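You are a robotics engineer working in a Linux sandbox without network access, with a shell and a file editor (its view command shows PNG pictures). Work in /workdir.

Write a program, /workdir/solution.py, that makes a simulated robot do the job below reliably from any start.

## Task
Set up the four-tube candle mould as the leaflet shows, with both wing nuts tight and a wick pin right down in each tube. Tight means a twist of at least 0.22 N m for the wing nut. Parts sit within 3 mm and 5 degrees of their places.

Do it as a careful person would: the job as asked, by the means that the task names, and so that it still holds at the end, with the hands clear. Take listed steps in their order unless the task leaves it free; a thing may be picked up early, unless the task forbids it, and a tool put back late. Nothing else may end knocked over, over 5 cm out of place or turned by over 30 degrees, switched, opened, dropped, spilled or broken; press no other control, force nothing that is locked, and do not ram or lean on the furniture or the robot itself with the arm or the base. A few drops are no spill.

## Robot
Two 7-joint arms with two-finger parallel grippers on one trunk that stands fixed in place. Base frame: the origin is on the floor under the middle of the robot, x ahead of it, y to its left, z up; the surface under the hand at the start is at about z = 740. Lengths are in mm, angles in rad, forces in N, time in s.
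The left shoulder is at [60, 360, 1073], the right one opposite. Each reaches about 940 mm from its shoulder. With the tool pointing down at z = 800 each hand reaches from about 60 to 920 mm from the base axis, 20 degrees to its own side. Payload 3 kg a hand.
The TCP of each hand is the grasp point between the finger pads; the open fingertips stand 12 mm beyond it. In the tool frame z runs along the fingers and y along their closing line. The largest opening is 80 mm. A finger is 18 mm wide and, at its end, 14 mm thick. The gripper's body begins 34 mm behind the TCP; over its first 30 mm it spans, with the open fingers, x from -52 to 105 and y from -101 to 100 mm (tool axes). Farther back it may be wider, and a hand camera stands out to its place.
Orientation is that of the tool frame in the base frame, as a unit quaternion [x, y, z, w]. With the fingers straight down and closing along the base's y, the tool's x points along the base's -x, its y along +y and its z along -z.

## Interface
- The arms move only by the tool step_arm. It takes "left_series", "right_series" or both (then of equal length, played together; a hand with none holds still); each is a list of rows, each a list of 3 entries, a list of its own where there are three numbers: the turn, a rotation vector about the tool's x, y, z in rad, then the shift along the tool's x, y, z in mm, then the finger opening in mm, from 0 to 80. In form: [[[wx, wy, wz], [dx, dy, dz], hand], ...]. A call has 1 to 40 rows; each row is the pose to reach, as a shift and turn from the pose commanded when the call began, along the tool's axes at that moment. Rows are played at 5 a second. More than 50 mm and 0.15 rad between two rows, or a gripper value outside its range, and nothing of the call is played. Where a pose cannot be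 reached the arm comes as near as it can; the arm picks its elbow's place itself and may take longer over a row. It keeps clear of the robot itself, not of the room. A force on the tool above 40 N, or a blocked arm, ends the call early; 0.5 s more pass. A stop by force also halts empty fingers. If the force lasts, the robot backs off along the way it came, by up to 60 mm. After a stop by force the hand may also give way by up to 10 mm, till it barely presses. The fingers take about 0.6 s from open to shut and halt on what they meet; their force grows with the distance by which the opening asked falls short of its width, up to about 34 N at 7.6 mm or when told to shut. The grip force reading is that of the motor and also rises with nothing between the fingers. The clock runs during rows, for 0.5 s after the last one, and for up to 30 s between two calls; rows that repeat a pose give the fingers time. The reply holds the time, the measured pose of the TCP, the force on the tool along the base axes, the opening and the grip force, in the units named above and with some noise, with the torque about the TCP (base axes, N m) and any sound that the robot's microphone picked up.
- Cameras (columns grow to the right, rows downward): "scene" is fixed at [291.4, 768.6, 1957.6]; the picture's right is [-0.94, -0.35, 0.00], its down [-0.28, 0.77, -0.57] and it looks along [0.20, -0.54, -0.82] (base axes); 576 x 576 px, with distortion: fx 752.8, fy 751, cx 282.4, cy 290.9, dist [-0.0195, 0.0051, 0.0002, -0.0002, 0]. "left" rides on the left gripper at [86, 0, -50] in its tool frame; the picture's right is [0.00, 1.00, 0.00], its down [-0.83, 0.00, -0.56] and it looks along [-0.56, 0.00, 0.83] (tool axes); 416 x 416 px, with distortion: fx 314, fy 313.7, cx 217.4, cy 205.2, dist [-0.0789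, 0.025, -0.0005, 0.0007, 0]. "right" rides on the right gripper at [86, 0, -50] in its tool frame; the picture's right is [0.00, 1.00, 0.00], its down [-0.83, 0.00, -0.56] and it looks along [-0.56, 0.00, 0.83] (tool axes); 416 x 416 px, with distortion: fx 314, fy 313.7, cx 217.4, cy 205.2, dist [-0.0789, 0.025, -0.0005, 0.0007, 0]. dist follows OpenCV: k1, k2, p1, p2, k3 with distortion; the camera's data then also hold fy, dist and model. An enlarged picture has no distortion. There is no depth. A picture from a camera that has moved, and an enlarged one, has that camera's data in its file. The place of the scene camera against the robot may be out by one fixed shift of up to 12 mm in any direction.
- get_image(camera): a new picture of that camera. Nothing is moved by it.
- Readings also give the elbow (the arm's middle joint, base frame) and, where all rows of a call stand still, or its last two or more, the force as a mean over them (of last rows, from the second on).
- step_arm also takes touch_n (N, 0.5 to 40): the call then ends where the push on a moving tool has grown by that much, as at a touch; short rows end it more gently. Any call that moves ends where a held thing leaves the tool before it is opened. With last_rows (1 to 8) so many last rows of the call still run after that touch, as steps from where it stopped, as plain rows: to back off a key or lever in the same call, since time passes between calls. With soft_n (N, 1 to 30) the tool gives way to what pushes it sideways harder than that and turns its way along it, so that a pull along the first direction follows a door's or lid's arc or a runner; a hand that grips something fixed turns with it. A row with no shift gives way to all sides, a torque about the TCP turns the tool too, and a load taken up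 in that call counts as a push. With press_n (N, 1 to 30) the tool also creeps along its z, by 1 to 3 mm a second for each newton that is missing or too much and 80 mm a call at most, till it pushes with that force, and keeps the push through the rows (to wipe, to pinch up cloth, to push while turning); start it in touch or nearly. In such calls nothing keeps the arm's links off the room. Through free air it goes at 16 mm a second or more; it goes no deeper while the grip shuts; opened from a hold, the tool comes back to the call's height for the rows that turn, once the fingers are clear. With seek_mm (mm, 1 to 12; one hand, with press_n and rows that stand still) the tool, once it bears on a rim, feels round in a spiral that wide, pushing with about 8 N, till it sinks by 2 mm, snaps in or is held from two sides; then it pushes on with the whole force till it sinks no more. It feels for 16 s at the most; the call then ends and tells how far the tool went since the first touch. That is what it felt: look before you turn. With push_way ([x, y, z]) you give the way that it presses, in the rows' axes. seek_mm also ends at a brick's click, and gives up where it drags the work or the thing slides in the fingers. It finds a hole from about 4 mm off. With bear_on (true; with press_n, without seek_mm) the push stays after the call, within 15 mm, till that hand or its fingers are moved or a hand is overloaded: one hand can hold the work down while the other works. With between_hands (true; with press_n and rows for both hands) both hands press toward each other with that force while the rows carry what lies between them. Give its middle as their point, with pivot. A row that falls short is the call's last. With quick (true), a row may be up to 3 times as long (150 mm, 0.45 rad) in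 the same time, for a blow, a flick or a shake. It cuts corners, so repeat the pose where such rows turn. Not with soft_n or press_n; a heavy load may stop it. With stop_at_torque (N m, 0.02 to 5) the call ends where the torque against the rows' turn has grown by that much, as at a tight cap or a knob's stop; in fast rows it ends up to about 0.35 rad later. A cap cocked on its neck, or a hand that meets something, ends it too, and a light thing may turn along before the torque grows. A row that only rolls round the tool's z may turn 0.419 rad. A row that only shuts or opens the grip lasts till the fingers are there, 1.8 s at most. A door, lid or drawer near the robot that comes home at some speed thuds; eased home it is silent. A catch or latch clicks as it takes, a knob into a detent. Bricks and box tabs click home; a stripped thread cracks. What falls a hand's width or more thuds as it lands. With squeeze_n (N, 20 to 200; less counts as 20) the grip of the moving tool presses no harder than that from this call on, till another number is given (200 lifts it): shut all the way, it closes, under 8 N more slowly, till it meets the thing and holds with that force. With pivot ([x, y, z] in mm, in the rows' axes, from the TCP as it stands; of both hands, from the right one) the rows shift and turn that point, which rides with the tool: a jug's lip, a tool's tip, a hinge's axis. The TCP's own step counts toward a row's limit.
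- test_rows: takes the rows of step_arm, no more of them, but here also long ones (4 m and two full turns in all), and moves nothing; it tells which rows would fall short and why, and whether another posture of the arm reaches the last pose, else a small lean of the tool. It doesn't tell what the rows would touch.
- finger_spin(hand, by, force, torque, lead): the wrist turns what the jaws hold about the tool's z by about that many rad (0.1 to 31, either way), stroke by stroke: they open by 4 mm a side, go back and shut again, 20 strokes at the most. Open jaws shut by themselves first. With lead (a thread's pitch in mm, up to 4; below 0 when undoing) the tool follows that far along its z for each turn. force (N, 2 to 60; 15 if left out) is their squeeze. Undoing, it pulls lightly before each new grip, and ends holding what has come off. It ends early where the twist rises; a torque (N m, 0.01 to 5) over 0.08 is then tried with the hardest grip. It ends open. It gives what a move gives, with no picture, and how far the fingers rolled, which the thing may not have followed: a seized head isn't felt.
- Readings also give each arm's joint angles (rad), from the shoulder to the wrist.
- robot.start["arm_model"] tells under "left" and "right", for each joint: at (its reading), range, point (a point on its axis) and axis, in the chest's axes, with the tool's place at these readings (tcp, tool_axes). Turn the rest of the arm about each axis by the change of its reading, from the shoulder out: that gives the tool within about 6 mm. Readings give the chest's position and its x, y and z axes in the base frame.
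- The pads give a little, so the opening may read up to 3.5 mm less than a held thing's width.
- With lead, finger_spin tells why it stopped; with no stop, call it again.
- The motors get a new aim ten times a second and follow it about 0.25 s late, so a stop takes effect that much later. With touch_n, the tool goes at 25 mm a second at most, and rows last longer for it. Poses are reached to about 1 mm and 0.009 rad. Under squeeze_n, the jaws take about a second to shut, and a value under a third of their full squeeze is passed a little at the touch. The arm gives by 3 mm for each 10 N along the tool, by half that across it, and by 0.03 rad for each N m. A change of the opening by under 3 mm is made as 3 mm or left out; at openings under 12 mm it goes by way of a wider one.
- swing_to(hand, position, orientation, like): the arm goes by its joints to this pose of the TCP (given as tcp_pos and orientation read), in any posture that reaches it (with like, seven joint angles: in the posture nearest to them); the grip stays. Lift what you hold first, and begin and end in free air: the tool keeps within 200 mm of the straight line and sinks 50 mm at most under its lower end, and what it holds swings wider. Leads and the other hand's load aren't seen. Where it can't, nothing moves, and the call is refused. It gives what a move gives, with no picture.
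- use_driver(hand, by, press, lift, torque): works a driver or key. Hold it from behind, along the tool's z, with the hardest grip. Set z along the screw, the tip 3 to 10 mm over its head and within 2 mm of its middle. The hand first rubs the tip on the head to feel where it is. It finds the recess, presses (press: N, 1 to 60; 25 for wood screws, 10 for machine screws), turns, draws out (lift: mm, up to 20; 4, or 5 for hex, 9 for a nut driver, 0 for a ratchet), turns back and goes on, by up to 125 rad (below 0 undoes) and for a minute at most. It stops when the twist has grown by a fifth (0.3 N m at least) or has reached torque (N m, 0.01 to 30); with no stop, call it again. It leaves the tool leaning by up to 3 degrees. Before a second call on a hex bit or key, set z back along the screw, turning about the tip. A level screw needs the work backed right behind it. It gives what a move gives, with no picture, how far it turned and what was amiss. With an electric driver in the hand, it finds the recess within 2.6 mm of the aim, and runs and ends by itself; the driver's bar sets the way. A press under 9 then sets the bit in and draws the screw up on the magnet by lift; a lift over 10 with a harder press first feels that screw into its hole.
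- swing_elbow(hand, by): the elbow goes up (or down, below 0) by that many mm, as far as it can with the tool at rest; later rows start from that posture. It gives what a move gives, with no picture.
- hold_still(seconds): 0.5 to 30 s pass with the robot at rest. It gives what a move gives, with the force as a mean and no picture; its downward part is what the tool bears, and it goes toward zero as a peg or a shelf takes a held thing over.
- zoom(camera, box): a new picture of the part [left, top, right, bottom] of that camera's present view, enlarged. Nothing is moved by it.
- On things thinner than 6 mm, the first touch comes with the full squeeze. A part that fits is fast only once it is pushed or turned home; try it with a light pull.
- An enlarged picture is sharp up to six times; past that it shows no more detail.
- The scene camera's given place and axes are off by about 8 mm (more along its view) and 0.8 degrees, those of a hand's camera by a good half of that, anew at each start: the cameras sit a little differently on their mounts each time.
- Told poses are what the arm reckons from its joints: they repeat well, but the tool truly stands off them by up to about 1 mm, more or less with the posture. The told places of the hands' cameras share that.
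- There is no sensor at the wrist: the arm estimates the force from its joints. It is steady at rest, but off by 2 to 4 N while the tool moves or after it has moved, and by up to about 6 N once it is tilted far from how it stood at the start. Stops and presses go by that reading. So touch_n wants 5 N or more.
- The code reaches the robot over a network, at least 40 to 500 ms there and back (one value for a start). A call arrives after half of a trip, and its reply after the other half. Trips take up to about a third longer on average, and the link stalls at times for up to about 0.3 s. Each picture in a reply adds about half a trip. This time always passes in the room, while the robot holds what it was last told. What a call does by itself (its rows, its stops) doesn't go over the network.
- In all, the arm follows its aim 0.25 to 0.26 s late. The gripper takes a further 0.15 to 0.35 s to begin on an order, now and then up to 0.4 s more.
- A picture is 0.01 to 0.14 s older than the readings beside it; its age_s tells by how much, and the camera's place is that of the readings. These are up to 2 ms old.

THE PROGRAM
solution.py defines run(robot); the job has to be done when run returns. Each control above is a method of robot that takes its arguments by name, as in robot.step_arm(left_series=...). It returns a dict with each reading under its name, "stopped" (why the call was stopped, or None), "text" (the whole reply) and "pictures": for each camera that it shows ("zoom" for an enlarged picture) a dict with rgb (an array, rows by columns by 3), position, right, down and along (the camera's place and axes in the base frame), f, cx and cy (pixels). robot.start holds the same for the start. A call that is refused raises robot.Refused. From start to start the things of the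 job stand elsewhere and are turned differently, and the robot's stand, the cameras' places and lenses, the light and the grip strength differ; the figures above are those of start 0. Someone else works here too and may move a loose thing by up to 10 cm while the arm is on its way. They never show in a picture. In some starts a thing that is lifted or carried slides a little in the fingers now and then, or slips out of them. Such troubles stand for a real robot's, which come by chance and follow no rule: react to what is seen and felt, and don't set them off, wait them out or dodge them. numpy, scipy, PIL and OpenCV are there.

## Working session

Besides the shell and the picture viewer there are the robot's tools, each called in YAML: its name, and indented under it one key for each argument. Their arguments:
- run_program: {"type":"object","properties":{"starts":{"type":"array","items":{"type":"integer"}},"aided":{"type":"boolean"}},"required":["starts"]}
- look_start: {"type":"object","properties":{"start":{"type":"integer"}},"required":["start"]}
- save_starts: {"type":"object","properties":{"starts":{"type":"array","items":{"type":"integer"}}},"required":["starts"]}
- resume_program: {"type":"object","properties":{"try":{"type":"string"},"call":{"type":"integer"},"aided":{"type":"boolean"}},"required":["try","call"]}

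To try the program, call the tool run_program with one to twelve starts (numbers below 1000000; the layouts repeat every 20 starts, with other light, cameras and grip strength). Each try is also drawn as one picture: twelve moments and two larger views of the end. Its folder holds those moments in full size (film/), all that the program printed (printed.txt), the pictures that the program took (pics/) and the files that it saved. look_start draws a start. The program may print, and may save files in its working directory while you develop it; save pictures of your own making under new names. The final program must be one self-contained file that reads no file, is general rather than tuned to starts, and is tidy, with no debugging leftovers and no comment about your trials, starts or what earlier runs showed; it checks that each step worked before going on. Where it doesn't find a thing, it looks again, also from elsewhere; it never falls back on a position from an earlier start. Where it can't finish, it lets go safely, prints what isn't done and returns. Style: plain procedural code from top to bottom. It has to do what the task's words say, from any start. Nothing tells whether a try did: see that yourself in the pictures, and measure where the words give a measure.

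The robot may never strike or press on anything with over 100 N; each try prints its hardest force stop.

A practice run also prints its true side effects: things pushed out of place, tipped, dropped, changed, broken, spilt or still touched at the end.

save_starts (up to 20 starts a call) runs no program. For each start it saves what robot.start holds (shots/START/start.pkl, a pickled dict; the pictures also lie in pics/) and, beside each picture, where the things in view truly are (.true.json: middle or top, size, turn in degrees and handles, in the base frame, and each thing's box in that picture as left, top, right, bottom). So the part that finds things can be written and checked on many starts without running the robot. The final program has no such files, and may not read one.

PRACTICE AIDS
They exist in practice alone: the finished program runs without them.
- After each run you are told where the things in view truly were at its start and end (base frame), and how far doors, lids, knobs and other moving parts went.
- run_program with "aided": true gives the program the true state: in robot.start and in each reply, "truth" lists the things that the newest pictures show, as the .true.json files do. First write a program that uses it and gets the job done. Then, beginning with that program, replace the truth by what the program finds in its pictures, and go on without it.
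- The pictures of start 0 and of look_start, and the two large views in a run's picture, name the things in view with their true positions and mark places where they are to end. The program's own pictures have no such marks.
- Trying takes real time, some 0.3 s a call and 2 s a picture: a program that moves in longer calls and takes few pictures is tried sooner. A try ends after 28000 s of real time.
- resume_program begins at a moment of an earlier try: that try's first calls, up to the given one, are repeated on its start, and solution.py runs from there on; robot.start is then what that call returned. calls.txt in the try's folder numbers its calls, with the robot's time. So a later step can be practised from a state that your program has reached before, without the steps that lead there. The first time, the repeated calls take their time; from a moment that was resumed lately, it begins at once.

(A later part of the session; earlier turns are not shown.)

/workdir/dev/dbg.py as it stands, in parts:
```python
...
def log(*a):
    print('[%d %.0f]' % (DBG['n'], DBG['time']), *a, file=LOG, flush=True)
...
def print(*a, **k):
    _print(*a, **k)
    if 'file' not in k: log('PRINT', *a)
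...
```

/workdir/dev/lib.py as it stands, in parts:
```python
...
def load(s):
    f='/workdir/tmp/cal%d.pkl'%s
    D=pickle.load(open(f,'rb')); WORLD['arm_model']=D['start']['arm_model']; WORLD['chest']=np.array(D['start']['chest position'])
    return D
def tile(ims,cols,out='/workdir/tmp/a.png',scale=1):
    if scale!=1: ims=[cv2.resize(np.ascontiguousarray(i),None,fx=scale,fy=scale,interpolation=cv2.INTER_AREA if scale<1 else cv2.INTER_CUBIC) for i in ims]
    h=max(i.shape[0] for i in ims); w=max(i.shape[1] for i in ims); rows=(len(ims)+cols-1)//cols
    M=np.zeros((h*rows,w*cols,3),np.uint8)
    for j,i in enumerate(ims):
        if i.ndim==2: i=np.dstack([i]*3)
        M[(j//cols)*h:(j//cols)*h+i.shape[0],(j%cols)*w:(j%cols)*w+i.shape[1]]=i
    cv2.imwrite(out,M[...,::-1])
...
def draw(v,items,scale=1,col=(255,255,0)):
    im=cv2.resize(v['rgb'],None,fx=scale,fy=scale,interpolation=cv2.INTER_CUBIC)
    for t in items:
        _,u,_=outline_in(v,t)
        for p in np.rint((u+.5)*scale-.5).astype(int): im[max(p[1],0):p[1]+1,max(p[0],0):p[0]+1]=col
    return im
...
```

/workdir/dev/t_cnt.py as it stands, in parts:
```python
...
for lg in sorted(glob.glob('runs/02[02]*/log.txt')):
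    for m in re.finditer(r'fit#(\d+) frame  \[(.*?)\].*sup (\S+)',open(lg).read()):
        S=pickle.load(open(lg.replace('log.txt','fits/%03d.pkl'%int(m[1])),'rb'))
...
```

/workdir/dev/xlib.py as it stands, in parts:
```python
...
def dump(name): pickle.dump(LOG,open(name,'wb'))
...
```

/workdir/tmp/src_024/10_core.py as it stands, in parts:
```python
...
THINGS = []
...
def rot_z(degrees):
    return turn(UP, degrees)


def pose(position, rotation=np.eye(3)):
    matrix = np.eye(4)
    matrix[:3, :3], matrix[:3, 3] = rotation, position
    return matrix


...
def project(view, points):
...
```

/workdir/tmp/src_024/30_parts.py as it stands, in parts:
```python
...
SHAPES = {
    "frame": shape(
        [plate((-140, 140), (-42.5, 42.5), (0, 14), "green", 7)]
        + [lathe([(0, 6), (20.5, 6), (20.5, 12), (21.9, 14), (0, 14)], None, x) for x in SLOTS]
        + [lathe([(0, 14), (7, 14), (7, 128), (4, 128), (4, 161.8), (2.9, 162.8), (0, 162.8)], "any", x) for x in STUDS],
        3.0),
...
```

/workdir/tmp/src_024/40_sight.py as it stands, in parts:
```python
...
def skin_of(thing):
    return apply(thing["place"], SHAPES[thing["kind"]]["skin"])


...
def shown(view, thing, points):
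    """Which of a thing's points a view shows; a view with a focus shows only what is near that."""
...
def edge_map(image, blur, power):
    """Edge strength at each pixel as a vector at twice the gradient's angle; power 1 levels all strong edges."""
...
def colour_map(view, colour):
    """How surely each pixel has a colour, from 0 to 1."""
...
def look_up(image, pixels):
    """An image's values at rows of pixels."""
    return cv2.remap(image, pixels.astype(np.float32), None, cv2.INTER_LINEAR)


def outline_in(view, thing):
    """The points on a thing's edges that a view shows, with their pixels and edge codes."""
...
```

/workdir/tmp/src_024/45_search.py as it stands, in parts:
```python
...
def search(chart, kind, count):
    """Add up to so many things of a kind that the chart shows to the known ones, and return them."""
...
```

```bash
cd /workdir && ls runs | tr '\n' ' '; grep -nE "pin" runs/024_start32/log.txt | cut -c1-200 | head -70; cat dev/lib.py dev/fm.py; du -sh runs; df -h /workdir | tail -1
```

```text
002_start1 003_start10 004_start4 005_start4 006_start0 006_start1 006_start2 006_start3 006_start4 006_start5 006_start6 006_start7 006_start8 006_start9 007_start10 007_start11 007_start12 007_start13 007_start14 007_start15 007_start16 007_start17 007_start18 007_start19 008_start8 009_start0 009_start4 009_start9 010_start0 010_start4 010_start5 010_start9 011_start0 012_start0 013_start0 014_start0 015_start0 015_start16 016_start0 017_start1 017_start16 017_start18 017_start3 017_start5 017_start9 018_start4 019_start1 019_start11 019_start12 019_start15 019_start18 019_start19 019_start2 019_start4 019_start6 019_start8 020_start20 020_start27 020_start30 020_start31 020_start33 020_start34 020_start37 021_start17 022_start21 022_start22 022_start24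 022_start26 022_start28 022_start35 022_start51 023_start23 023_start25 023_start41 023_start44 023_start46 023_start55 023_start71 024_start29 024_start32 024_start36 024_start38 024_start39 024_start61 024_start75 9:[22 38] search pin 4 [([648, -303, 826], 1), ([597, -305, 826], 1), ([547, -301, 826], 2), ([841, -261, 744], 87)]
428:[582 1176] CHECKPOINT pin -78
439:[597 1199]   fit#137 pin  [1.56 0.98 0.32] [ 0.43  0.3  -3.87] sup 0.82 at [ 865.87 -298.6   747.13]
440:[597 1199]   fit#138 pin  [-0.02  0.06  0.01] [-0.01 -0.01 -0.23] sup 0.82 at [ 865.86 -298.61  747.19]
441:[597 1199] TAKE pin right cost 0.7 lean 1 yaw -1  open 27 [ 598.32 -305.97  901.69] to seat
444:[602 1236]   fit#139 pin  [ 1.17 -0.23 -0.46] [-0.16 -0.85  0.69] sup 0.77 at [ 598.71 -305.72  870.22]
449:[610 1249]   fit#140 pin held [-0. -0. -0.] [-0.    0.   -0.87] sup 0.59 at [ 564.3   155.65 1031.03]
450:[610 1249]   fit#141 pin held [-0.54 -0.16  0.48] [-0.38  1.03 -0.24] sup 0.66 at [ 564.26  155.69 1030.55]
452:[612 1252]   fit#143 pin held [-0. -0. -0.] [ 0.   -0.    0.28] sup 0.62 at [ 565.07  157.19 1012.55]
453:[612 1252]   fit#144 pin held [ 0.07 -0.14 -0.12] [-0.05  0.   -0.09] sup 0.63 at [ 565.    157.07 1012.68]
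456:[613 1262]   let go pin [565.86 156.26 875.98] F [1.1 2.1 1.1]
457:[616 1265]   fit#146 pin  [-0.11 -0.5  -0.75] [ 0.17 -0.53 -0.04] sup 0.74 at [565.29 156.03 876.53]
458:[616 1265] CHECKPOINT pin -26
459:[616 1265] TAKE pin right cost 0.7 lean 1 yaw 0  open 27 [ 647.55 -301.7   901.97] to seat
462:[622 1302]   fit#147 pin  [ 0.87 -0.26 -0.53] [ 0.07 -0.45 -0.18] sup 0.79 at [ 648.32 -302.55  870.44]
467:[630 1316]   fit#148 pin held [-0. -0.  0.] [ -0.     0.   -14.68] sup 0.58 at [ 616.85  162.8  1031.26]
468:[630 1316]   fit#149 pin held [-0.5  -0.52  0.51] [-0.07  0.4   0.07] sup 0.67 at [ 617.18  162.36 1030.75]
470:[632 1319]   fit#151 pin held [ 0. -0.  0.] [-0.  -0.  -0.3] sup 0.62 at [ 617.88  163.37 1010.95]
471:[632 1319]   fit#152 pin held [-0.03 -0.12  0.3 ] [-0.05  0.46  0.19] sup 0.68 at [ 617.7   163.21 1010.65]
474:[633 1329]   let go pin [617.72 162.72 876.05] F [1.9 1.  5.5]
475:[636 1332]   fit#154 pin  [-0.24 -0.8  -0.4 ] [ 0.13 -0.23  0.22] sup 0.75 at [617.27 162.11 876.82]
476:[636 1332] CHECKPOINT pin 26
477:[636 1332] TAKE pin right cost 11.6 lean 24 yaw 122  open 52 [ 866.96 -300.38  756.12] to rest [ 589.9  -155.05  750.5 ] tip 90
480:[642 1371]   fit#155 pin  [ 0.16  0.53 -0.68] [ 4.1  -4.41  0.38] sup 0.77 at [ 866.04 -298.1   746.  ]
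487:[651 1386]   fit#156 pin held [0. 0. 0.] [ 0.   -0.   19.43] sup 0.30 at [ 589.79 -155.29  785.59]
488:[651 1386]   fit#157 pin held [-3.14  0.21  4.53] [-0.63  1.2   0.2 ] sup 0.56 at [ 590.85 -155.56  780.17]
490:[652 1391]   let go pin [ 590.65 -154.96  749.77] F [1.4 0.8 5.7]
494:[663 1404]   fit#158 pin  [ 1.36 -0.31 -0.8 ] [-2.    0.93 -5.58] sup 0.79 at [ 589.88 -156.65  750.58]
495:[663 1404]   fit#159 pin  [-0.01 -0.04  0.02] [-0.    0.02 -0.81] sup 0.79 at [ 589.87 -156.64  750.54]
496:[663 1404] TAKE pin right cost 6.8 lean 40 yaw 150  open 27 [ 570.03 -145.22  760.02] to rest [669.2  169.47 880.22] tip 0
498:[667 1418]   fit#160 pin  [0.17 0.33 0.01] [0.82 0.68 0.03] sup 0.79 at [ 590.04 -156.34  750.96]
504:[676 1434]   fit#161 pin held [0. 0. 0.] [  0.     0.   -12.67] sup 0.68 at [ 669.18  168.31 1032.39]
505:[676 1434]   fit#162 pin held [-1.62 -0.18  1.33] [0.37 0.37 0.19] sup 0.72 at [ 669.07  170.25 1032.65]
508:[678 1444]   let go pin [670.15 170.38 880.59] F [1.9 3.5 2. ]
509:[680 1447] TAKE pin left cost 0.6 lean 0 yaw -82  open 27 [669.2  169.47 908.22] to seat
515:[689 1464]   fit#163 pin  [-0.61  0.61 -1.  ] [ 0.24  0.06 -8.37] sup 0.70 at [668.53 169.88 876.22]
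519:[696 1477]   fit#164 pin held [0. 0. 0.] [-0.   -0.    2.85] sup 0.60 at [ 669.47  168.95 1031.4 ]
520:[696 1477]   fit#165 pin held [-1.05  0.11  0.06] [0.02 0.96 1.43] sup 0.66 at [ 669.97  169.12 1031.35]
522:[698 1480]   fit#167 pin held [-0.  0.  0.] [ 0.   -0.    0.26] sup 0.61 at [ 668.08  170.63 1011.36]
523:[698 1480]   fit#168 pin held [ 0.12  0.42 -0.1 ] [ 0.35 -0.64  0.45] sup 0.63 at [ 668.29  170.87 1011.47]
526:[699 1490]   let go pin [667.98 171.38 875.56] F [-2.8 -0.3  4.6]
527:[702 1493]   fit#170 pin  [-0.73  0.4  -1.21] [-0.07 -0.62 -0.94] sup 0.73 at [667.01 171.55 876.  ]
528:[702 1493] CHECKPOINT pin 78
529:[702 1493] TAKE pin right cost 5.8 lean 32 yaw -1  open 27 [ 546.34 -305.39  903.21] to seat
533:[710 1506]   fit#171 pin  [ 0.25 -2.53  0.18] [-2.62  0.16  0.99] sup 0.85 at [ 546.95 -305.19  870.65]
539:[719 1522]   fit#172 pin held [ 0. -0.  0.] [ 0.    0.   12.86] sup 0.39 at [ 719.91  176.9  1031.74]
540:[719 1522]   fit#173 pin held [-0.53 -0.23  0.36] [-2.46 -0.04 -0.28] sup 0.70 at [ 719.79  175.81 1031.17]
542:[721 1525]   fit#175 pin held [ 0. -0.  0.] [ 0.   -0.   -2.09] sup 0.54 at [ 719.61  176.18 1011.05]
543:[721 1525]   fit#176 pin held [-2.51  0.31  0.69] [ 0.07  2.5  -0.06] sup 0.51 at [ 719.26  175.92 1009.14]
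544:[721 1525]   fit#177 pin held [ 0. -0.  0.] [ 0.   -0.   -2.09] sup 0.54 at [ 719.61  176.18 1011.05]
545:[721 1525]   fit#178 pin held [-4.58 -0.13  1.46] [-0.4  7.2 -0.5] sup 0.37 at [ 720.61  175.88 1007.56]
546:[721 1525]   fit#179 pin held [ 0. -0.  0.] [ 0.   -0.   -2.09] sup 0.54 at [ 719.61  176.18 1011.05]
547:[721 1525]   fit#180 pin held [-16.62  -0.52   7.67] [-0.23 11.68 -0.68] sup 0.35 at [716.22 176.67 996.32]
548:[721 1525]   fit#181 pin held [ 0. -0.  0.] [ 0.   -0.   -2.09] sup 0.54 at [ 719.61  176.18 1011.05]
549:[721 1525]   fit#182 pin held [-20.71  -1.18   8.61] [ 0.58 14.54 -3.14] sup 0.28 at [714.89 177.25 993.72]
554:[724 1553]   let go pin [719.77 176.23 878.65] F [5.4 7.9 0. ]
555:[727 1556]   fit#184 pin  [-1.02  0.06  1.41] [ 0.08  0.67 -3.28] sup 0.51 at [719.33 175.75 878.55]
import sys,glob,pickle,time
import numpy as np,cv2
np.set_printoptions(precision=2,suppress=True,linewidth=200)
for _f in sorted(glob.glob('/workdir/src/*.py')): exec(compile(open(_f).read(),_f,'exec'))
def load(s):
    f='/workdir/tmp/cal%d.pkl'%s
    D=pickle.load(open(f,'rb')); WORLD['arm_model']=D['start']['arm_model']; WORLD['chest']=np.array(D['start']['chest position'])
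    return D
def tile(ims,cols,out='/workdir/tmp/a.png',scale=1):
    if scale!=1: ims=[cv2.resize(np.ascontiguousarray(i),None,fx=scale,fy=scale,interpolation=cv2.INTER_AREA if scale<1 else cv2.INTER_CUBIC) for i in ims]
    h=max(i.shape[0] for i in ims); w=max(i.shape[1] for i in ims); rows=(len(ims)+cols-1)//cols
    M=np.zeros((h*rows,w*cols,3),np.uint8)
    for j,i in enumerate(ims):
        if i.ndim==2: i=np.dstack([i]*3)
        M[(j//cols)*h:(j//cols)*h+i.shape[0],(j%cols)*w:(j%cols)*w+i.shape[1]]=i
    cv2.imwrite(out,M[...,::-1])
from scipy.ndimage import map_coordinates,maximum_filter
from scipy.optimize import minimize
def _escore(v,P,T,s=0.8):
    u=project(v,P); t=unit(project(v,P+T*0.1)-u); n=t[...,::-1]*[1,-1]
    if ('g',s) not in v: v['g',s]=cv2.GaussianBlur(v['rgb'].astype(np.float32),(0,0),s)
    im=v['g',s]; S=lambda u:np.stack([map_coordinates(im[...,k],[u[...,1],u[...,0]],order=1,mode='nearest') for k in range(3)],-1)
    return np.sqrt(np.linalg.norm(S(u+n*.7)-S(u-n*.7),axis=-1)+1)*((u>1)&(u<414)).all(-1)
def circ(x,y,z,r,n=90):
    a=np.arange(n)*2*np.pi/n
    return np.c_[x+r*np.cos(a),y+r*np.sin(a),z+0*a],np.c_[-np.sin(a),np.cos(a),0*a]
def fitc(cs,p0,ss=(3,0.8)):
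    p=np.array(p0,float)
    for s in ss:
        f=lambda p:-sum(_escore(c,*circ(*p),s).mean() for c in cs)
        p=minimize(f,p,method='Nelder-Mead',options=dict(initial_simplex=p+np.r_[np.zeros((1,4)),np.eye(4)*0.3],xatol=.01)).x
    return p,-f(p)/len(cs)
def scanrz(cs,x,y,rs,zs,k=6):
    M=np.array([[np.mean([_escore(c,*circ(x,y,z,r,60)).mean() for c in cs]) for r in rs] for z in zs])
    I=np.argwhere(M==maximum_filter(M,5)); I=sorted(I,key=lambda i:-M[tuple(i)])[:k]
    for i,j in I: print('   z %.2f r %.2f score %.2f'%(zs[i],rs[j],M[i,j]))
def tri(cs,us):
    A=np.zeros((3,3));b=np.zeros(3)
    for c,u in zip(cs,us):
        d=rays(c,u)[0]; M=np.eye(3)-np.outer(d,d); A+=M; b+=M@c['camera'][:3,3]
    return np.linalg.solve(A,b)
def onz(v,u,z):
    d=rays(v,u); e=v['camera'][:3,3]; return e+d*((z-e[2])/d[:,2:])
def draw(v,items,scale=1,col=(255,255,0)):
    im=cv2.resize(v['rgb'],None,fx=scale,fy=scale,interpolation=cv2.INTER_CUBIC)
    for t in items:
        _,u,_=outline_in(v,t)
        for p in np.rint((u+.5)*scale-.5).astype(int): im[max(p[1],0):p[1]+1,max(p[0],0):p[0]+1]=col
    return im
NAMES={'mould frame':'frame','tip former':'former','mould tube':'tube','pouring trough':'trough','spacer':'spacer','wing nut':'nut','wick pin':'pin'}
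def oldviews(tag):
    L=pickle.load(open('/workdir/runs/005_start4/geo4.pkl','rb')); ARM['right'].update(pose=pose([0,0,5000]),opening=80)
    return [mounted(view_of('right',c),np.r_[-4.819,-1.052,10.381,3.082,1.263,0.514]) for c in L if c['tag']==tag and c['hand']=='right' and 'dist' not in c]
import sys,cv2,glob,numpy as np
sys.path.insert(0,'/workdir/dev')
run=glob.glob('/workdir/runs/%s'%sys.argv[1])[0]; cols=int(sys.argv[2]); size=int(sys.argv[3]); ims=[]
for a in sys.argv[4:]:
    for k in (range(int(a.split('-')[0]),int(a.split('-')[1])+1) if '-' in a else [int(a)]):
        im=cv2.imread('%s/fits/%03d.jpg'%(run,k))
        if im is None: continue
        im=cv2.resize(im,(size,size),interpolation=cv2.INTER_AREA); cv2.putText(im,str(k),(4,18),0,0.6,(0,255,255),2); ims.append(im)
while len(ims)%cols: ims.append(ims[0]*0)
cv2.imwrite('/workdir/tmp/a.png',np.vstack([np.hstack(ims[i:i+cols]) for i in range(0,len(ims),cols)]))
6.2G	runs
/dev/vda        252G  7.8G   74G  10% /
```

```bash
cd /workdir && python3 dev/fm.py 024_start32 3 520 171 173 175 184 149 163
```

```text
(no output)
```

View /workdir/tmp/a.png

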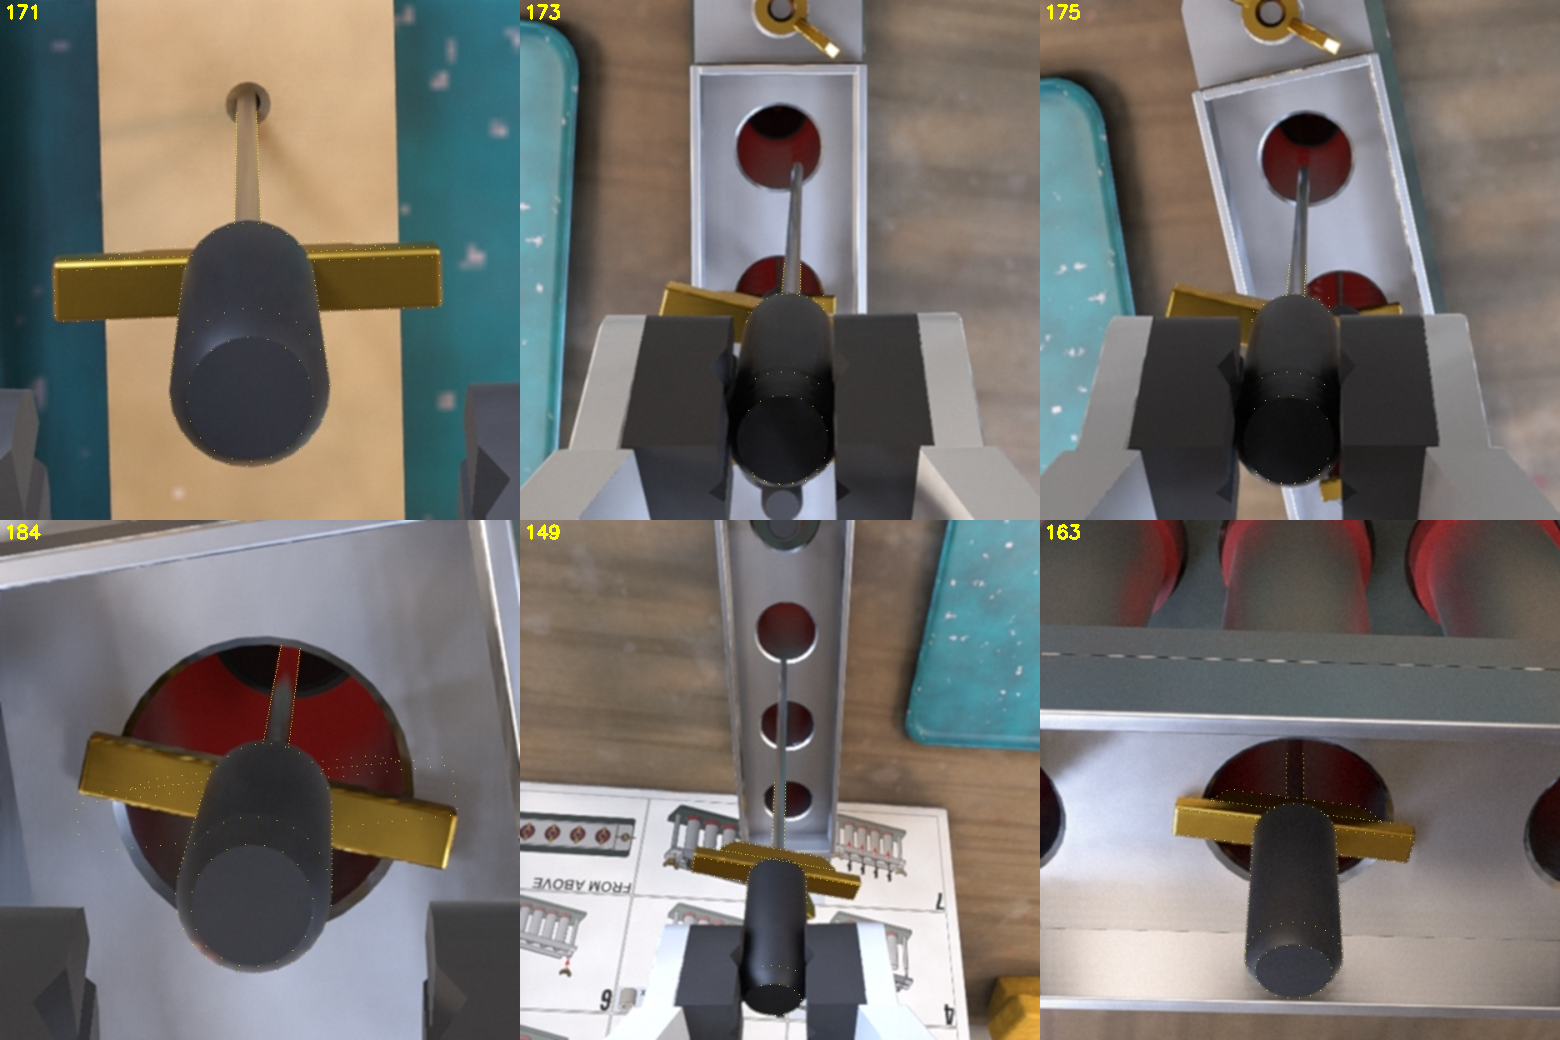

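```bash
cd /workdir && cat src/45_search.py src/20_calibrate.py
```

```text
# ---------------------------------------------------------------- finding things

def rest(height, tip, yaws, slack, cue=(-999, 999)):
    """One way to lie on the table: the origin's height, the turn about x, the yaws to try, how far such a guess
    may be off, and between which of its own heights the thing is best told."""
    return {"place": pose([0, 0, height], turn([1, 0, 0], tip)), "yaws": yaws, "slack": slack, "cue": cue}


FLOOR = (TABLE + TRAY) / 2
ROUND, HALF, FULL = [0], range(0, 180, 3), range(0, 360, 15)
RESTS = {
    "frame": [rest(TABLE, 0, HALF, (2, 2, 0.5, 0, 0, 2), (0, 15))],
    "leaflet": [rest(TABLE, 0, range(-30, 31, 2), (3, 6, 0.5, 0, 0, 1.5), (0, 22))],
    "left tray": [rest(TABLE, 0, HALF, (2, 2, 0.3, 0, 0, 2))],
    "right tray": [rest(TABLE, 0, HALF, (2, 2, 0.3, 0, 0, 2))],
    "block": [rest(TRAY, 0, HALF, (2, 2, 1, 0, 0, 2))],
    "trough": [rest(FLOOR, 0, HALF, (2, 2, 2, 0, 0, 2))],
    "former": [rest(FLOOR, 0, ROUND, (2, 2, 2, 0, 0, 0)), rest(FLOOR + 20, 90, FULL, (2, 2, 2, 0, 0, 8)),
               rest(FLOOR + 30, 180, ROUND, (2, 2, 2, 0, 0, 0))],
    "tube": [rest(FLOOR, 0, ROUND, (2, 2, 2, 0, 0, 0)), rest(FLOOR + 17, 90, range(0, 180, 6), (3, 3, 2, 2, 2, 3))],
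    "spacer": [rest(FLOOR, 0, ROUND, (2, 2, 2, 0, 0, 0)), rest(FLOOR + 9, 90, range(0, 180, 20), (2, 2, 2, 0, 0, 10))],
    "nut": [rest(FLOOR, 0, range(0, 180, 15), (2, 2, 2, 0, 0, 8)), rest(FLOOR + 8, 90, FULL, (2, 2, 2, 6, 6, 8))],
    "pin": [rest(TRAY + 129, 0, range(0, 180, 15), (2, 2, 3, 1.5, 1.5, 8), (-5, 99)),
            rest(TABLE + 9, 90, range(0, 360, 10), (2, 2, 3, 7, 7, 5), (-50, 99)),
            rest(TABLE + 17, 90, range(0, 360, 10), (2, 2, 3, 7, 7, 5), (-50, 99)),
            rest(TABLE + 154, 0, range(0, 180, 15), (2, 2, 4, 4, 4, 8), (-5, 99))],
}


def table_map(views, middle, half):
    """A chart of a part of the table, whose layers are made from the views as they are needed."""
    xs, ys = (centre + np.arange(-reach, reach + 1.0, 2.0) for centre, reach in zip(middle, half))
    hidden = np.zeros((len(ys), len(xs)), bool)
    for leaflet in things("leaflet"):
        x, y, _ = np.moveaxis(apply(np.linalg.inv(leaflet["place"]), np.stack(np.broadcast_arrays(xs, ys[:, None], 0), -1)), -1, 0)
        hidden = (x > -5) & (np.abs(y) < 205)
    return {"views": views, "xs": xs, "ys": ys, "open": ~hidden, "layers": {}}


def layer(chart, height, colour):
    """What the views agree on at one height: a colour's sureness, or for None the edges."""
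    if (height, colour) not in chart["layers"]:
        total, count = 0.0, 1.0
        for view in chart["views"]:
            image = colour_map(view, colour) if colour else view["rgb"]
            flat, seen = flattened(view, cv2.GaussianBlur(image, (0, 0), 0.5), chart["xs"], chart["ys"], height)
            if seen.any():
                seen = cv2.erode(seen.astype(np.float32), np.ones((3, 3)))[..., None]
                total = total + seen * (flat[..., None] if colour else edge_map(flat, 0.6, 1.0))
                count = count + seen
        blank = np.zeros((len(chart["ys"]), len(chart["xs"]), 1 if colour else 2), np.float32)
        chart["layers"][height, colour] = blank + total / count
    return chart["layers"][height, colour]


def cues(kind, resting):
    """Marks by which a resting thing is told from above: colour, points, their weight and, on edges, directions."""
    thing, (low, high) = {"kind": kind, "place": resting["place"]}, resting["cue"]
    eye = middle_of(thing) + 600 * UP

    def plain(points):
        heights = apply(np.linalg.inv(thing["place"]), points)[:, 2]
        sights = sum(unhidden(points, eye + 120 * rot_z(yaw)[0], [thing]) for yaw in (45, 135, 225, 315))
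        return (sights >= 3) & (heights >= low) & (heights <= high)

    points, ways = edges_of(thing, eye)
    kept = plain(points) & (np.abs(ways[:, 2]) < 0.7)
    marks = [(None, points[kept], 1 / kept.sum(), ways[kept])]
    colours = set(SHAPES[kind]["colours"]) - {"any"}
    for colour in sorted(colours):
        points = skin_of(thing)[SHAPES[kind]["colours"] == colour]
        points = points[plain(points)]
        marks.append((colour, points, 1 / len(colours) / len(points), None))
    return marks


def hints(chart, kind, resting, count):
    """The places at which the chart looks most like a thing that rests in this way."""
    marks = cues(kind, resting)
    best = np.full((len(chart["ys"]), len(chart["xs"])), -9.0)
    best_yaw = np.zeros(best.shape)
    for yaw in resting["yaws"]:
        edges, colours = np.zeros((2,) + best.shape, np.float32)
        for colour, points, weight, ways in marks:
            cells = np.rint(points @ rot_z(yaw).T / [2, 2, 8 if colour else 4]).astype(int)
            values = np.ones((len(points), 1)) if colour else edge_codes((ways @ rot_z(yaw).T)[:, :2])
            half = np.abs(cells[:, :2]).max()
            for level in np.unique(cells[:, 2]):
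                here = cells[:, 2] == level
                field = layer(chart, level * (8 if colour else 4), colour)
                for channel in range(values.shape[1]):
                    kernel = np.zeros((2 * half + 1, 2 * half + 1), np.float32)
                    np.add.at(kernel, (cells[here, 1] + half, cells[here, 0] + half), weight * values[here, channel])
                    total = colours if colour else edges
                    total += cv2.filter2D(field[..., channel], -1, kernel, borderType=cv2.BORDER_CONSTANT)
        score = edges * colours * chart["open"]
        best_yaw[score > best] = yaw
        best = np.maximum(best, score)
    rows, columns = np.nonzero(best == cv2.dilate(best, np.ones((11, 11))))
    order = np.argsort(-best[rows, columns])[:count]
    return [(best[row, column], pose([chart["xs"][column], chart["ys"][row], 0], rot_z(best_yaw[row, column])) @ resting["place"])
            for row, column in zip(rows[order], columns[order])]


def best_views(views, thing, count):
    """Those views that show most of a thing, and from nearest."""
    points = skin_of(thing)[::20]
    worth = [in_sight(view, project(view, points)).mean() / np.linalg.norm(view["camera"][:3, 3] - points.mean(0))
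             for view in views]
    return [views[k] for k in np.argsort(worth)[::-1][:count] if worth[k] > 0]


def overlap(thing, other):
    """Whether two things would take up the same room."""
    points = apply(np.linalg.inv(other["place"]), skin_of(thing)[::3])
    low, high = SHAPES[other["kind"]]["box"]
    if thing["kind"] == other["kind"]:
        return np.linalg.norm(skin_of(thing).mean(0) - skin_of(other).mean(0)) < 0.8 * (high - low).min() + 6
    points = points[((points > low) & (points < high)).all(1)]
    sunk = solid_at(SHAPES[other["kind"]]["pieces"], points + 2.5 * UP)
    return sunk.sum() > 0.02 * len(SHAPES[thing["kind"]]["skin"])


def depth_of(thing):
    """How far a thing, leaving aside a pin's thin rod, would reach into the table or tray under it."""
    points = skin_of(thing)[SHAPES[thing["kind"]]["colours"] != "any"]
    return floor_at(points.mean(0)) - points[:, 2].min()


def search(chart, kind, count):
    """Add up to so many things of a kind that the chart shows to the known ones, and return them."""
    likely, chosen = [], []
    for resting in RESTS[kind]:
        for hint, place in hints(chart, kind, resting, count + 3):
            thing = {"kind": kind, "place": place, "slack": resting["slack"]}
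            views = best_views(chart["views"], thing, 5)
            fit(thing, views, resting["slack"])
            edges, sunk = support(thing, views), depth_of(thing)
            if kind in HOLDS and abs(sunk) < 4:
                thing["place"] = shifted(thing["place"], sunk * UP)
            possible = kind not in HOLDS or sunk < 5 and not any(
                overlap(thing, other) for other in THINGS if (kind, other["kind"]) != ("pin", "block"))
            if possible and edges > 0.4 and colour_share(thing, views) > 0.24:
                likely.append((hint * edges, edges, thing))
        chosen = []
        for _, edges, thing in sorted(likely, key=lambda entry: -entry[0]):
            if len(chosen) < count and not any(overlap(thing, other) for _, other in chosen):
                chosen.append((edges, thing))
        if len(chosen) == count and min(edges for edges, _ in chosen) > 0.53:
            break
    THINGS.extend(thing for _, thing in chosen)
    return [thing for _, thing in chosen]


# ---------------------------------------------------------------- where each camera sits on its hand

def in_sight(view, pixels):
    """Whether pixels lie in the picture and beside the fingers."""
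    size = view["rgb"].shape[0]
    free = np.ones((size, size), np.uint8)
    for low, high in hand_boxes(view["opening"])[:4]:
        corners = np.stack(np.meshgrid(*np.array([low - 1.0, high + 1.0]).T), -1).reshape(-1, 3)
        outline = cv2.convexHull(project(view, apply(view["tool"], corners)).astype(np.int32))
        cv2.fillConvexPoly(free, outline, 0)
    free[[0, 1, -2, -1]] = free[:, [0, 1, -2, -1]] = 0
    index = np.clip(np.rint(pixels), 0, size - 1).astype(int)
    return free[index[..., 1], index[..., 0]] > 0


def flattened(view, image, xs, ys, height):
    """An image as it would look from straight above if all lay at one height, and where it is seen."""
    points = np.stack(np.broadcast_arrays(xs[None, :], ys[:, None], height), -1)
    pixels = project(view, points).astype(np.float32)
    return cv2.remap(image, pixels[..., 0], pixels[..., 1], cv2.INTER_LINEAR), in_sight(view, pixels)


def follow_specks(views, middle, reach):
    """The pixels at which small features near the table show in each view; NaN where they do not."""
    xs, ys, half = middle[0] + np.arange(-280, 280), middle[1] + np.arange(-280, 280), 10
    maps, seen = [], []
    for view in views:
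        grey, valid = flattened(view, np.sqrt(view["rgb"].mean(-1, dtype=np.float32)), xs, ys, TRAY)
        maps.append(cv2.GaussianBlur(grey, (0, 0), 1.0) - cv2.GaussianBlur(grey, (0, 0), 5.0))
        inner = cv2.erode(valid.astype(np.uint8), np.ones((25, 25), np.uint8))
        seen.append(inner * np.pad(np.ones((480, 480), np.uint8), 40))
    tracks = []
    for column, row in cv2.goodFeaturesToTrack(np.clip(maps[0], -0.4, 0.4), 500, 0.02, 12, mask=seen[0],
                                               blockSize=7).reshape(-1, 2).astype(int):
        patch = maps[0][row - half:row + half + 1, column - half:column + half + 1]
        track = np.full((len(views), 2), np.nan)
        for k, view in enumerate(views):
            wide = half + reach
            match = cv2.matchTemplate(maps[k][row - wide:row + wide + 1, column - wide:column + wide + 1], patch,
                                      cv2.TM_CCOEFF_NORMED)
            _, best, _, (i, j) = cv2.minMaxLoc(match)
            if not seen[k][row, column] or best < 0.85 or min(i, j) == 0 or max(i, j) == 2 * reach:
                continue
            peak = match[j - 1:j + 2, i - 1:i + 2]
            skew = (peak[2, 2] + peak[0, 0] - peak[0, 2] - peak[2, 0]) / 4
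            bend = np.array([[np.diff(peak[1], 2)[0], skew], [skew, np.diff(peak[:, 1], 2)[0]]])
            if np.linalg.eigvalsh(bend)[1] < -0.04:
                fine = np.linalg.solve(bend, [(peak[1, 0] - peak[1, 2]) / 2, (peak[0, 1] - peak[2, 1]) / 2])
                track[k] = project(view, [xs[column] + i - reach + fine[0], ys[row] + j - reach + fine[1], TRAY])
        if np.isfinite(track[:, 0]).sum() >= 3:
            tracks.append(track)
    return np.array(tracks)


def speck_errors(mount, views, tracks):
    """How far, in pixels, the rays to each speck miss the point that lies nearest to them all."""
    views = [mounted(view, mount) for view in views]
    seen = np.isfinite(tracks[..., 0])
    ways = np.stack([rays(view, np.nan_to_num(tracks[:, k], nan=200.0)) for k, view in enumerate(views)], 1)
    across = (np.eye(3) - ways[..., None] * ways[..., None, :]) * seen[..., None, None]
    eyes = np.array([view["camera"][:3, 3] for view in views])
    points = np.linalg.solve(across.sum(1), np.einsum("ijkl,jl->ik", across, eyes)[..., None])[..., 0]
    return (np.stack([project(view, points) for view in views], 1) - tracks)[seen].ravel()


def calibrate(views, middle):
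    """The camera's offset on its mount, from specks that several views share."""
    mount = np.zeros(6)
    for reach in (22, 5, 3):
        tracks = follow_specks([mounted(view, mount) for view in views], middle, reach)
        if len(tracks) < 12:
            raise Trouble("the hand's camera shows too little to tell how it is mounted")
        mount = least_squares(speck_errors, mount, loss="cauchy", f_scale=0.3, args=(views, tracks)).x
    return mount
```

```bash
cd /workdir && cat > dev/t_spin.py <<'EOF'
exec(open('/workdir/dev/lib.py').read())
import re
cases=[]
for run in sorted(glob.glob('/workdir/runs/02[234]_start*')):
    L=[l for l in open(run+'/log.txt') if re.search(r'fit#\d+ pin',l)]
    seen={}
    for l in L:
        n=l.split(']')[0]; k=int(re.search(r'fit#(\d+)',l).group(1)); s=float(re.search(r'sup (\S+)',l).group(1))
        if n not in seen or s>seen[n][1]: seen[n]=(k,s,'held' in l)
    cases+=[(run,)+v for v in seen.values()]
print(len(cases))
out=[]
part=int(sys.argv[1])
for run,k,s,held in cases[part::2]:
    D=pickle.load(open('%s/fits/%03d.pkl'%(run,k),'rb')); THINGS[:]=D['THINGS']; pin=D['me']; views=D['views']
    guess=pin['place']; t0=time.time()
    maps=[(colour_map(v,'brass'),edge_map(v['rgb'],1.5,1.0)) for v in views]
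    R=[]
    for a in range(-90,90,3):
        pin['place']=guess@pose([0,0,0],rot_z(a)); bar=skin_of(pin)[SHAPES['pin']['colours']=='brass']
        r=np.zeros(4)
        for v,(b,e) in zip(views,maps):
            sh=shown(v,pin,bar); r[0]+=look_up(b,project(v,bar)[None])[0]@sh; r[1]+=sh.sum()
            _,px,codes=outline_in(v,pin)
            if len(px): r[2]+=(look_up(e,px[None])[0]*codes).sum(); r[3]+=len(px)
        R.append(r)
    out.append((run,k,s,held,guess[2,2],np.array(R),time.time()-t0))
pickle.dump(out,open('/workdir/tmp/spin%d.pkl'%part,'wb'))
EOF
export OMP_NUM_THREADS=1 OPENBLAS_NUM_THREADS=1; (timeout 560 python3 dev/t_spin.py 0 & timeout 560 python3 dev/t_spin.py 1; wait); ls -la tmp/spin*
```

```text
311
-rw-r--r-- 1 agent agent 312961 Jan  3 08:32 tmp/spin0.pkl
```

```bash
cd /workdir && cat > /tmp/an.py <<'EOF'
import pickle,numpy as np
O=pickle.load(open('/workdir/tmp/spin0.pkl','rb')); A=np.arange(-90,90,3)
print(np.mean([o[-1] for o in O]))
for run,k,s,held,z,R,t in O:
    m=[A[np.argmax(x)] for x in (2*R[:,0]-R[:,1], 3*R[:,0]-2*R[:,1], R[:,0]/(R[:,1]+10), R[:,2]/(R[:,3]+5), R[:,0]/(R[:,1]+10)*R[:,2]/(R[:,3]+5))]
    if max(np.abs(m))>3: print(run[-11:],k,s,held,'%.2f'%z,m,'n',R[30,1],'share %.2f'%(R[30,0]/(R[30,1]+1e-9)))
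EOF
python3 /tmp/an.py | sed 's/np.int64//g'
```

```text
3.2193303795961232
022_start22 132 0.74 False -0.12 [(9), (9), (9), (0), (12)] n 337.0 share 0.87
022_start22 135 0.0 True -0.00 [(-90), (-90), (-90), (-90), (-90)] n 0.0 share 0.00
022_start22 143 0.79 False 0.08 [(18), (18), (18), (0), (15)] n 161.0 share 0.79
022_start28 130 0.78 False 0.03 [(3), (3), (-30), (-6), (-6)] n 313.0 share 0.92
022_start28 133 0.54 True 1.00 [(9), (9), (9), (-75), (12)] n 3.0 share 0.00
022_start35 104 0.7 False -0.05 [(-36), (-39), (-39), (-24), (-30)] n 155.0 share 0.75
023_start23 145 0.8 False 0.05 [(-57), (-63), (-69), (6), (-75)] n 160.0 share 0.78
023_start23 148 0.79 False 0.06 [(-60), (-63), (-66), (15), (54)] n 135.0 share 0.66
023_start23 164 0.7 True 1.00 [(-3), (-87), (-3), (0), (-3)] n 132.0 share 0.47
023_start23 172 0.66 True 1.00 [(-3), (-90), (-3), (0), (-3)] n 131.0 share 0.47
023_start23 180 0.69 True 1.00 [(-3), (-87), (-3), (0), (-3)] n 132.0 share 0.44
023_start41 144 0.75 False -0.24 [(-24), (-24), (-24), (-3), (-21)] n 333.0 share 0.84
023_start41 148 0.71 True 1.00 [(-15), (-15), (-15), (-9), (-15)] n 10.0 share 0.10
023_start46 139 0.74 False -0.04 [(21), (24), (24), (9), (18)] n 328.0 share 0.70
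023_start46 143 0.67 True 1.00 [(12), (12), (24), (0), (-3)] n 164.0 share 0.79
023_start55 151 0.68 False -0.03 [(-24), (-24), (-27), (-12), (-18)] n 162.0 share 0.75
023_start55 154 0.9 True -0.08 [(-90), (-90), (-90), (-24), (-90)] n 0.0 share 0.00
023_start55 157 0.58 False 0.05 [(30), (-69), (30), (30), (30)] n 112.0 share 0.05
023_start55 160 0.41 False 1.00 [(30), (30), (30), (30), (30)] n 116.0 share 0.30
023_start55 195 0.69 True 1.00 [(6), (6), (6), (0), (0)] n 131.0 share 0.66
023_start71 150 0.76 False 1.00 [(3), (-78), (3), (0), (0)] n 116.0 share 0.48
023_start71 155 0.78 True 1.00 [(3), (-90), (3), (0), (3)] n 131.0 share 0.47
024_start29 136 0.76 False -0.08 [(-6), (-6), (-6), (3), (-6)] n 325.0 share 0.86
024_start29 140 0.58 True 0.01 [(57), (57), (57), (-3), (63)] n 98.0 share 0.78
024_start29 143 0.8 False 0.06 [(36), (36), (36), (3), (9)] n 164.0 share 0.69
024_start32 137 0.82 False 0.04 [(0), (0), (-78), (-6), (-6)] n 305.0 share 0.95
024_start32 149 0.67 True 1.00 [(-6), (-6), (-6), (0), (0)] n 132.0 share 0.64
024_start32 157 0.56 True 0.00 [(-12), (-12), (-12), (-18), (-15)] n 123.0 share 0.57
024_start32 160 0.79 False 0.06 [(72), (72), (75), (-72), (-72)] n 162.0 share 0.60
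024_start32 175 0.54 True 1.00 [(-18), (-18), (-18), (-24), (-18)] n 5.0 share 0.40
024_start36 133 0.67 True 1.00 [(6), (6), (6), (0), (0)] n 131.0 share 0.66
024_start39 139 0.74 False 0.08 [(-12), (-12), (-18), (-9), (-9)] n 333.0 share 0.86
024_start39 142 0.65 True 0.02 [(21), (30), (30), (-15), (12)] n 133.0 share 0.79
024_start39 145 0.77 False 0.05 [(-81), (-81), (-81), (-57), (-45)] n 135.0 share 0.32
024_start61 137 0.32 False -0.32 [(-48), (-48), (-90), (-3), (-90)] n 307.0 share 0.00
024_start75 142 0.77 False 0.00 [(-21), (-36), (-36), (0), (-21)] n 327.0 share 0.79
024_start75 146 0.76 False -0.03 [(30), (30), (27), (15), (21)] n 146.0 share 0.77
024_start75 149 0.66 True 1.00 [(30), (30), (30), (3), (15)] n 164.0 share 0.72
024_start75 176 0.73 True 1.00 [(6), (6), (6), (0), (0)] n 131.0 share 0.62
```

```bash
cd /workdir && cat > dev/t_spin2.py <<'EOF'
exec(open('/workdir/dev/lib.py').read())
ims=[]
for run,k,a in eval(sys.argv[1]):
    D=pickle.load(open('/workdir/runs/%s/fits/%03d.pkl'%(run,k),'rb')); THINGS[:]=D['THINGS']; pin=D['me']; v=dict(D['views'][-1]); v.pop('focus',None)
    im=draw(v,[pin],2,(255,255,0)); pin['place']=pin['place']@pose([0,0,0],rot_z(a))
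    for p in np.rint((outline_in(v,pin)[1]+.5)*2-.5).astype(int): cv2.circle(im,tuple(p.tolist()),1,(255,0,255),-1)
    c=np.clip(np.rint(project(v,pin['place'][:3,3])*2).astype(int),200,632); ims.append(im[c[1]-200:c[1]+200,c[0]-200:c[0]+200])
tile(ims,4)
EOF
python3 dev/t_spin2.py "[('022_start28',133,9),('023_start41',148,-15),('023_start46',143,12),('024_start75',149,30),('023_start55',160,30),('024_start32',175,-18),('024_start32',149,-6),('024_start36',133,6),('023_start23',145,-57),('024_start32',160,72),('024_start39',145,-81),('024_start29',143,36)]"
```

```text
(no output)
```

View /workdir/tmp/a.png

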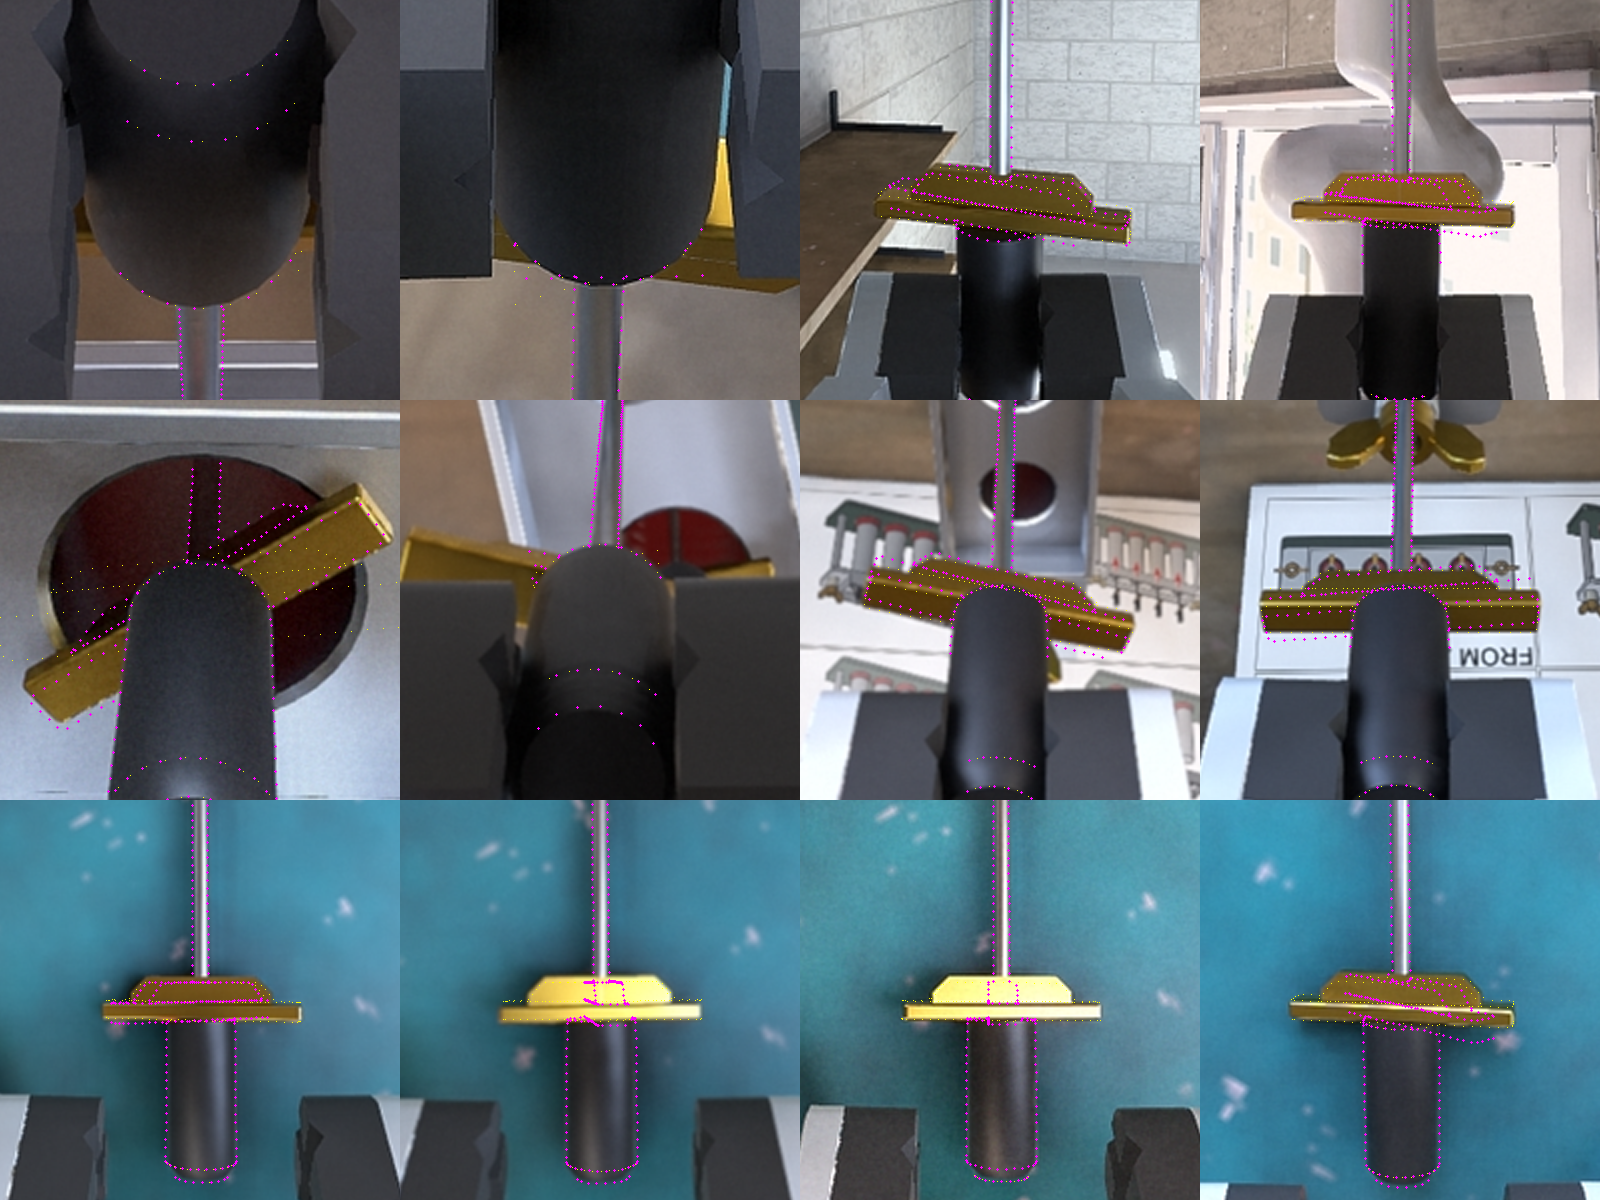

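```bash
cd /workdir && cat > /tmp/an.py <<'EOF'
import pickle,numpy as np
O=pickle.load(open('/workdir/tmp/spin0.pkl','rb')); A=np.arange(-90,90,3)
for run,k,s,held,z,R,t in O:
    m=[int(A[np.argmax(x)]) for x in (R[:,2], R[:,2]-0.25*R[:,3], R[:,2]-0.4*R[:,3], R[:,2]-0.4*R[:,3]-0.05*abs(A), R[:,2]-0.3*R[:,3]+0.1*(2*R[:,0]-R[:,1])-0.05*abs(A))]
    if max(np.abs(m))>3: print(run[-11:],k,s,held,'%.2f'%z,m,'n',R[30,1],R[30,3])
EOF
python3 /tmp/an.py
```

```text
022_start22 135 0.0 True -0.00 [-90, -90, -90, 0, 0] n 0.0 0.0
022_start22 143 0.79 False 0.08 [-18, -18, -18, 0, 0] n 161.0 314.0
022_start28 133 0.54 True 1.00 [-72, -75, -75, -75, -75] n 3.0 62.0
022_start35 104 0.7 False -0.05 [-21, -21, -24, -21, -24] n 155.0 300.0
023_start23 145 0.8 False 0.05 [-24, -24, 6, 6, 6] n 160.0 364.0
023_start23 148 0.79 False 0.06 [-15, -15, -15, -15, 15] n 135.0 349.0
023_start41 148 0.71 True 1.00 [-21, -21, -6, -6, -9] n 10.0 66.0
023_start46 139 0.74 False -0.04 [6, 6, 6, 6, 6] n 328.0 733.0
023_start55 151 0.68 False -0.03 [9, 9, -12, -12, -12] n 162.0 275.0
023_start55 154 0.9 True -0.08 [-24, -24, -24, 0, 0] n 0.0 74.0
023_start55 157 0.58 False 0.05 [30, 30, 30, 30, 30] n 112.0 331.0
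023_start55 160 0.41 False 1.00 [30, 30, 30, 30, 30] n 116.0 205.0
024_start32 137 0.82 False 0.04 [-6, -6, -6, -6, -6] n 305.0 706.0
024_start32 157 0.56 True 0.00 [-18, -18, -18, -18, -18] n 123.0 223.0
024_start32 160 0.79 False 0.06 [12, 12, 12, 12, 12] n 162.0 365.0
024_start32 175 0.54 True 1.00 [63, 63, -24, -24, -24] n 5.0 66.0
024_start39 142 0.65 True 0.02 [-15, -15, -15, -15, -3] n 133.0 170.0
024_start39 145 0.77 False 0.05 [3, 3, -21, 3, 3] n 135.0 348.0
024_start75 146 0.76 False -0.03 [15, 15, 15, 9, 15] n 146.0 544.0
```

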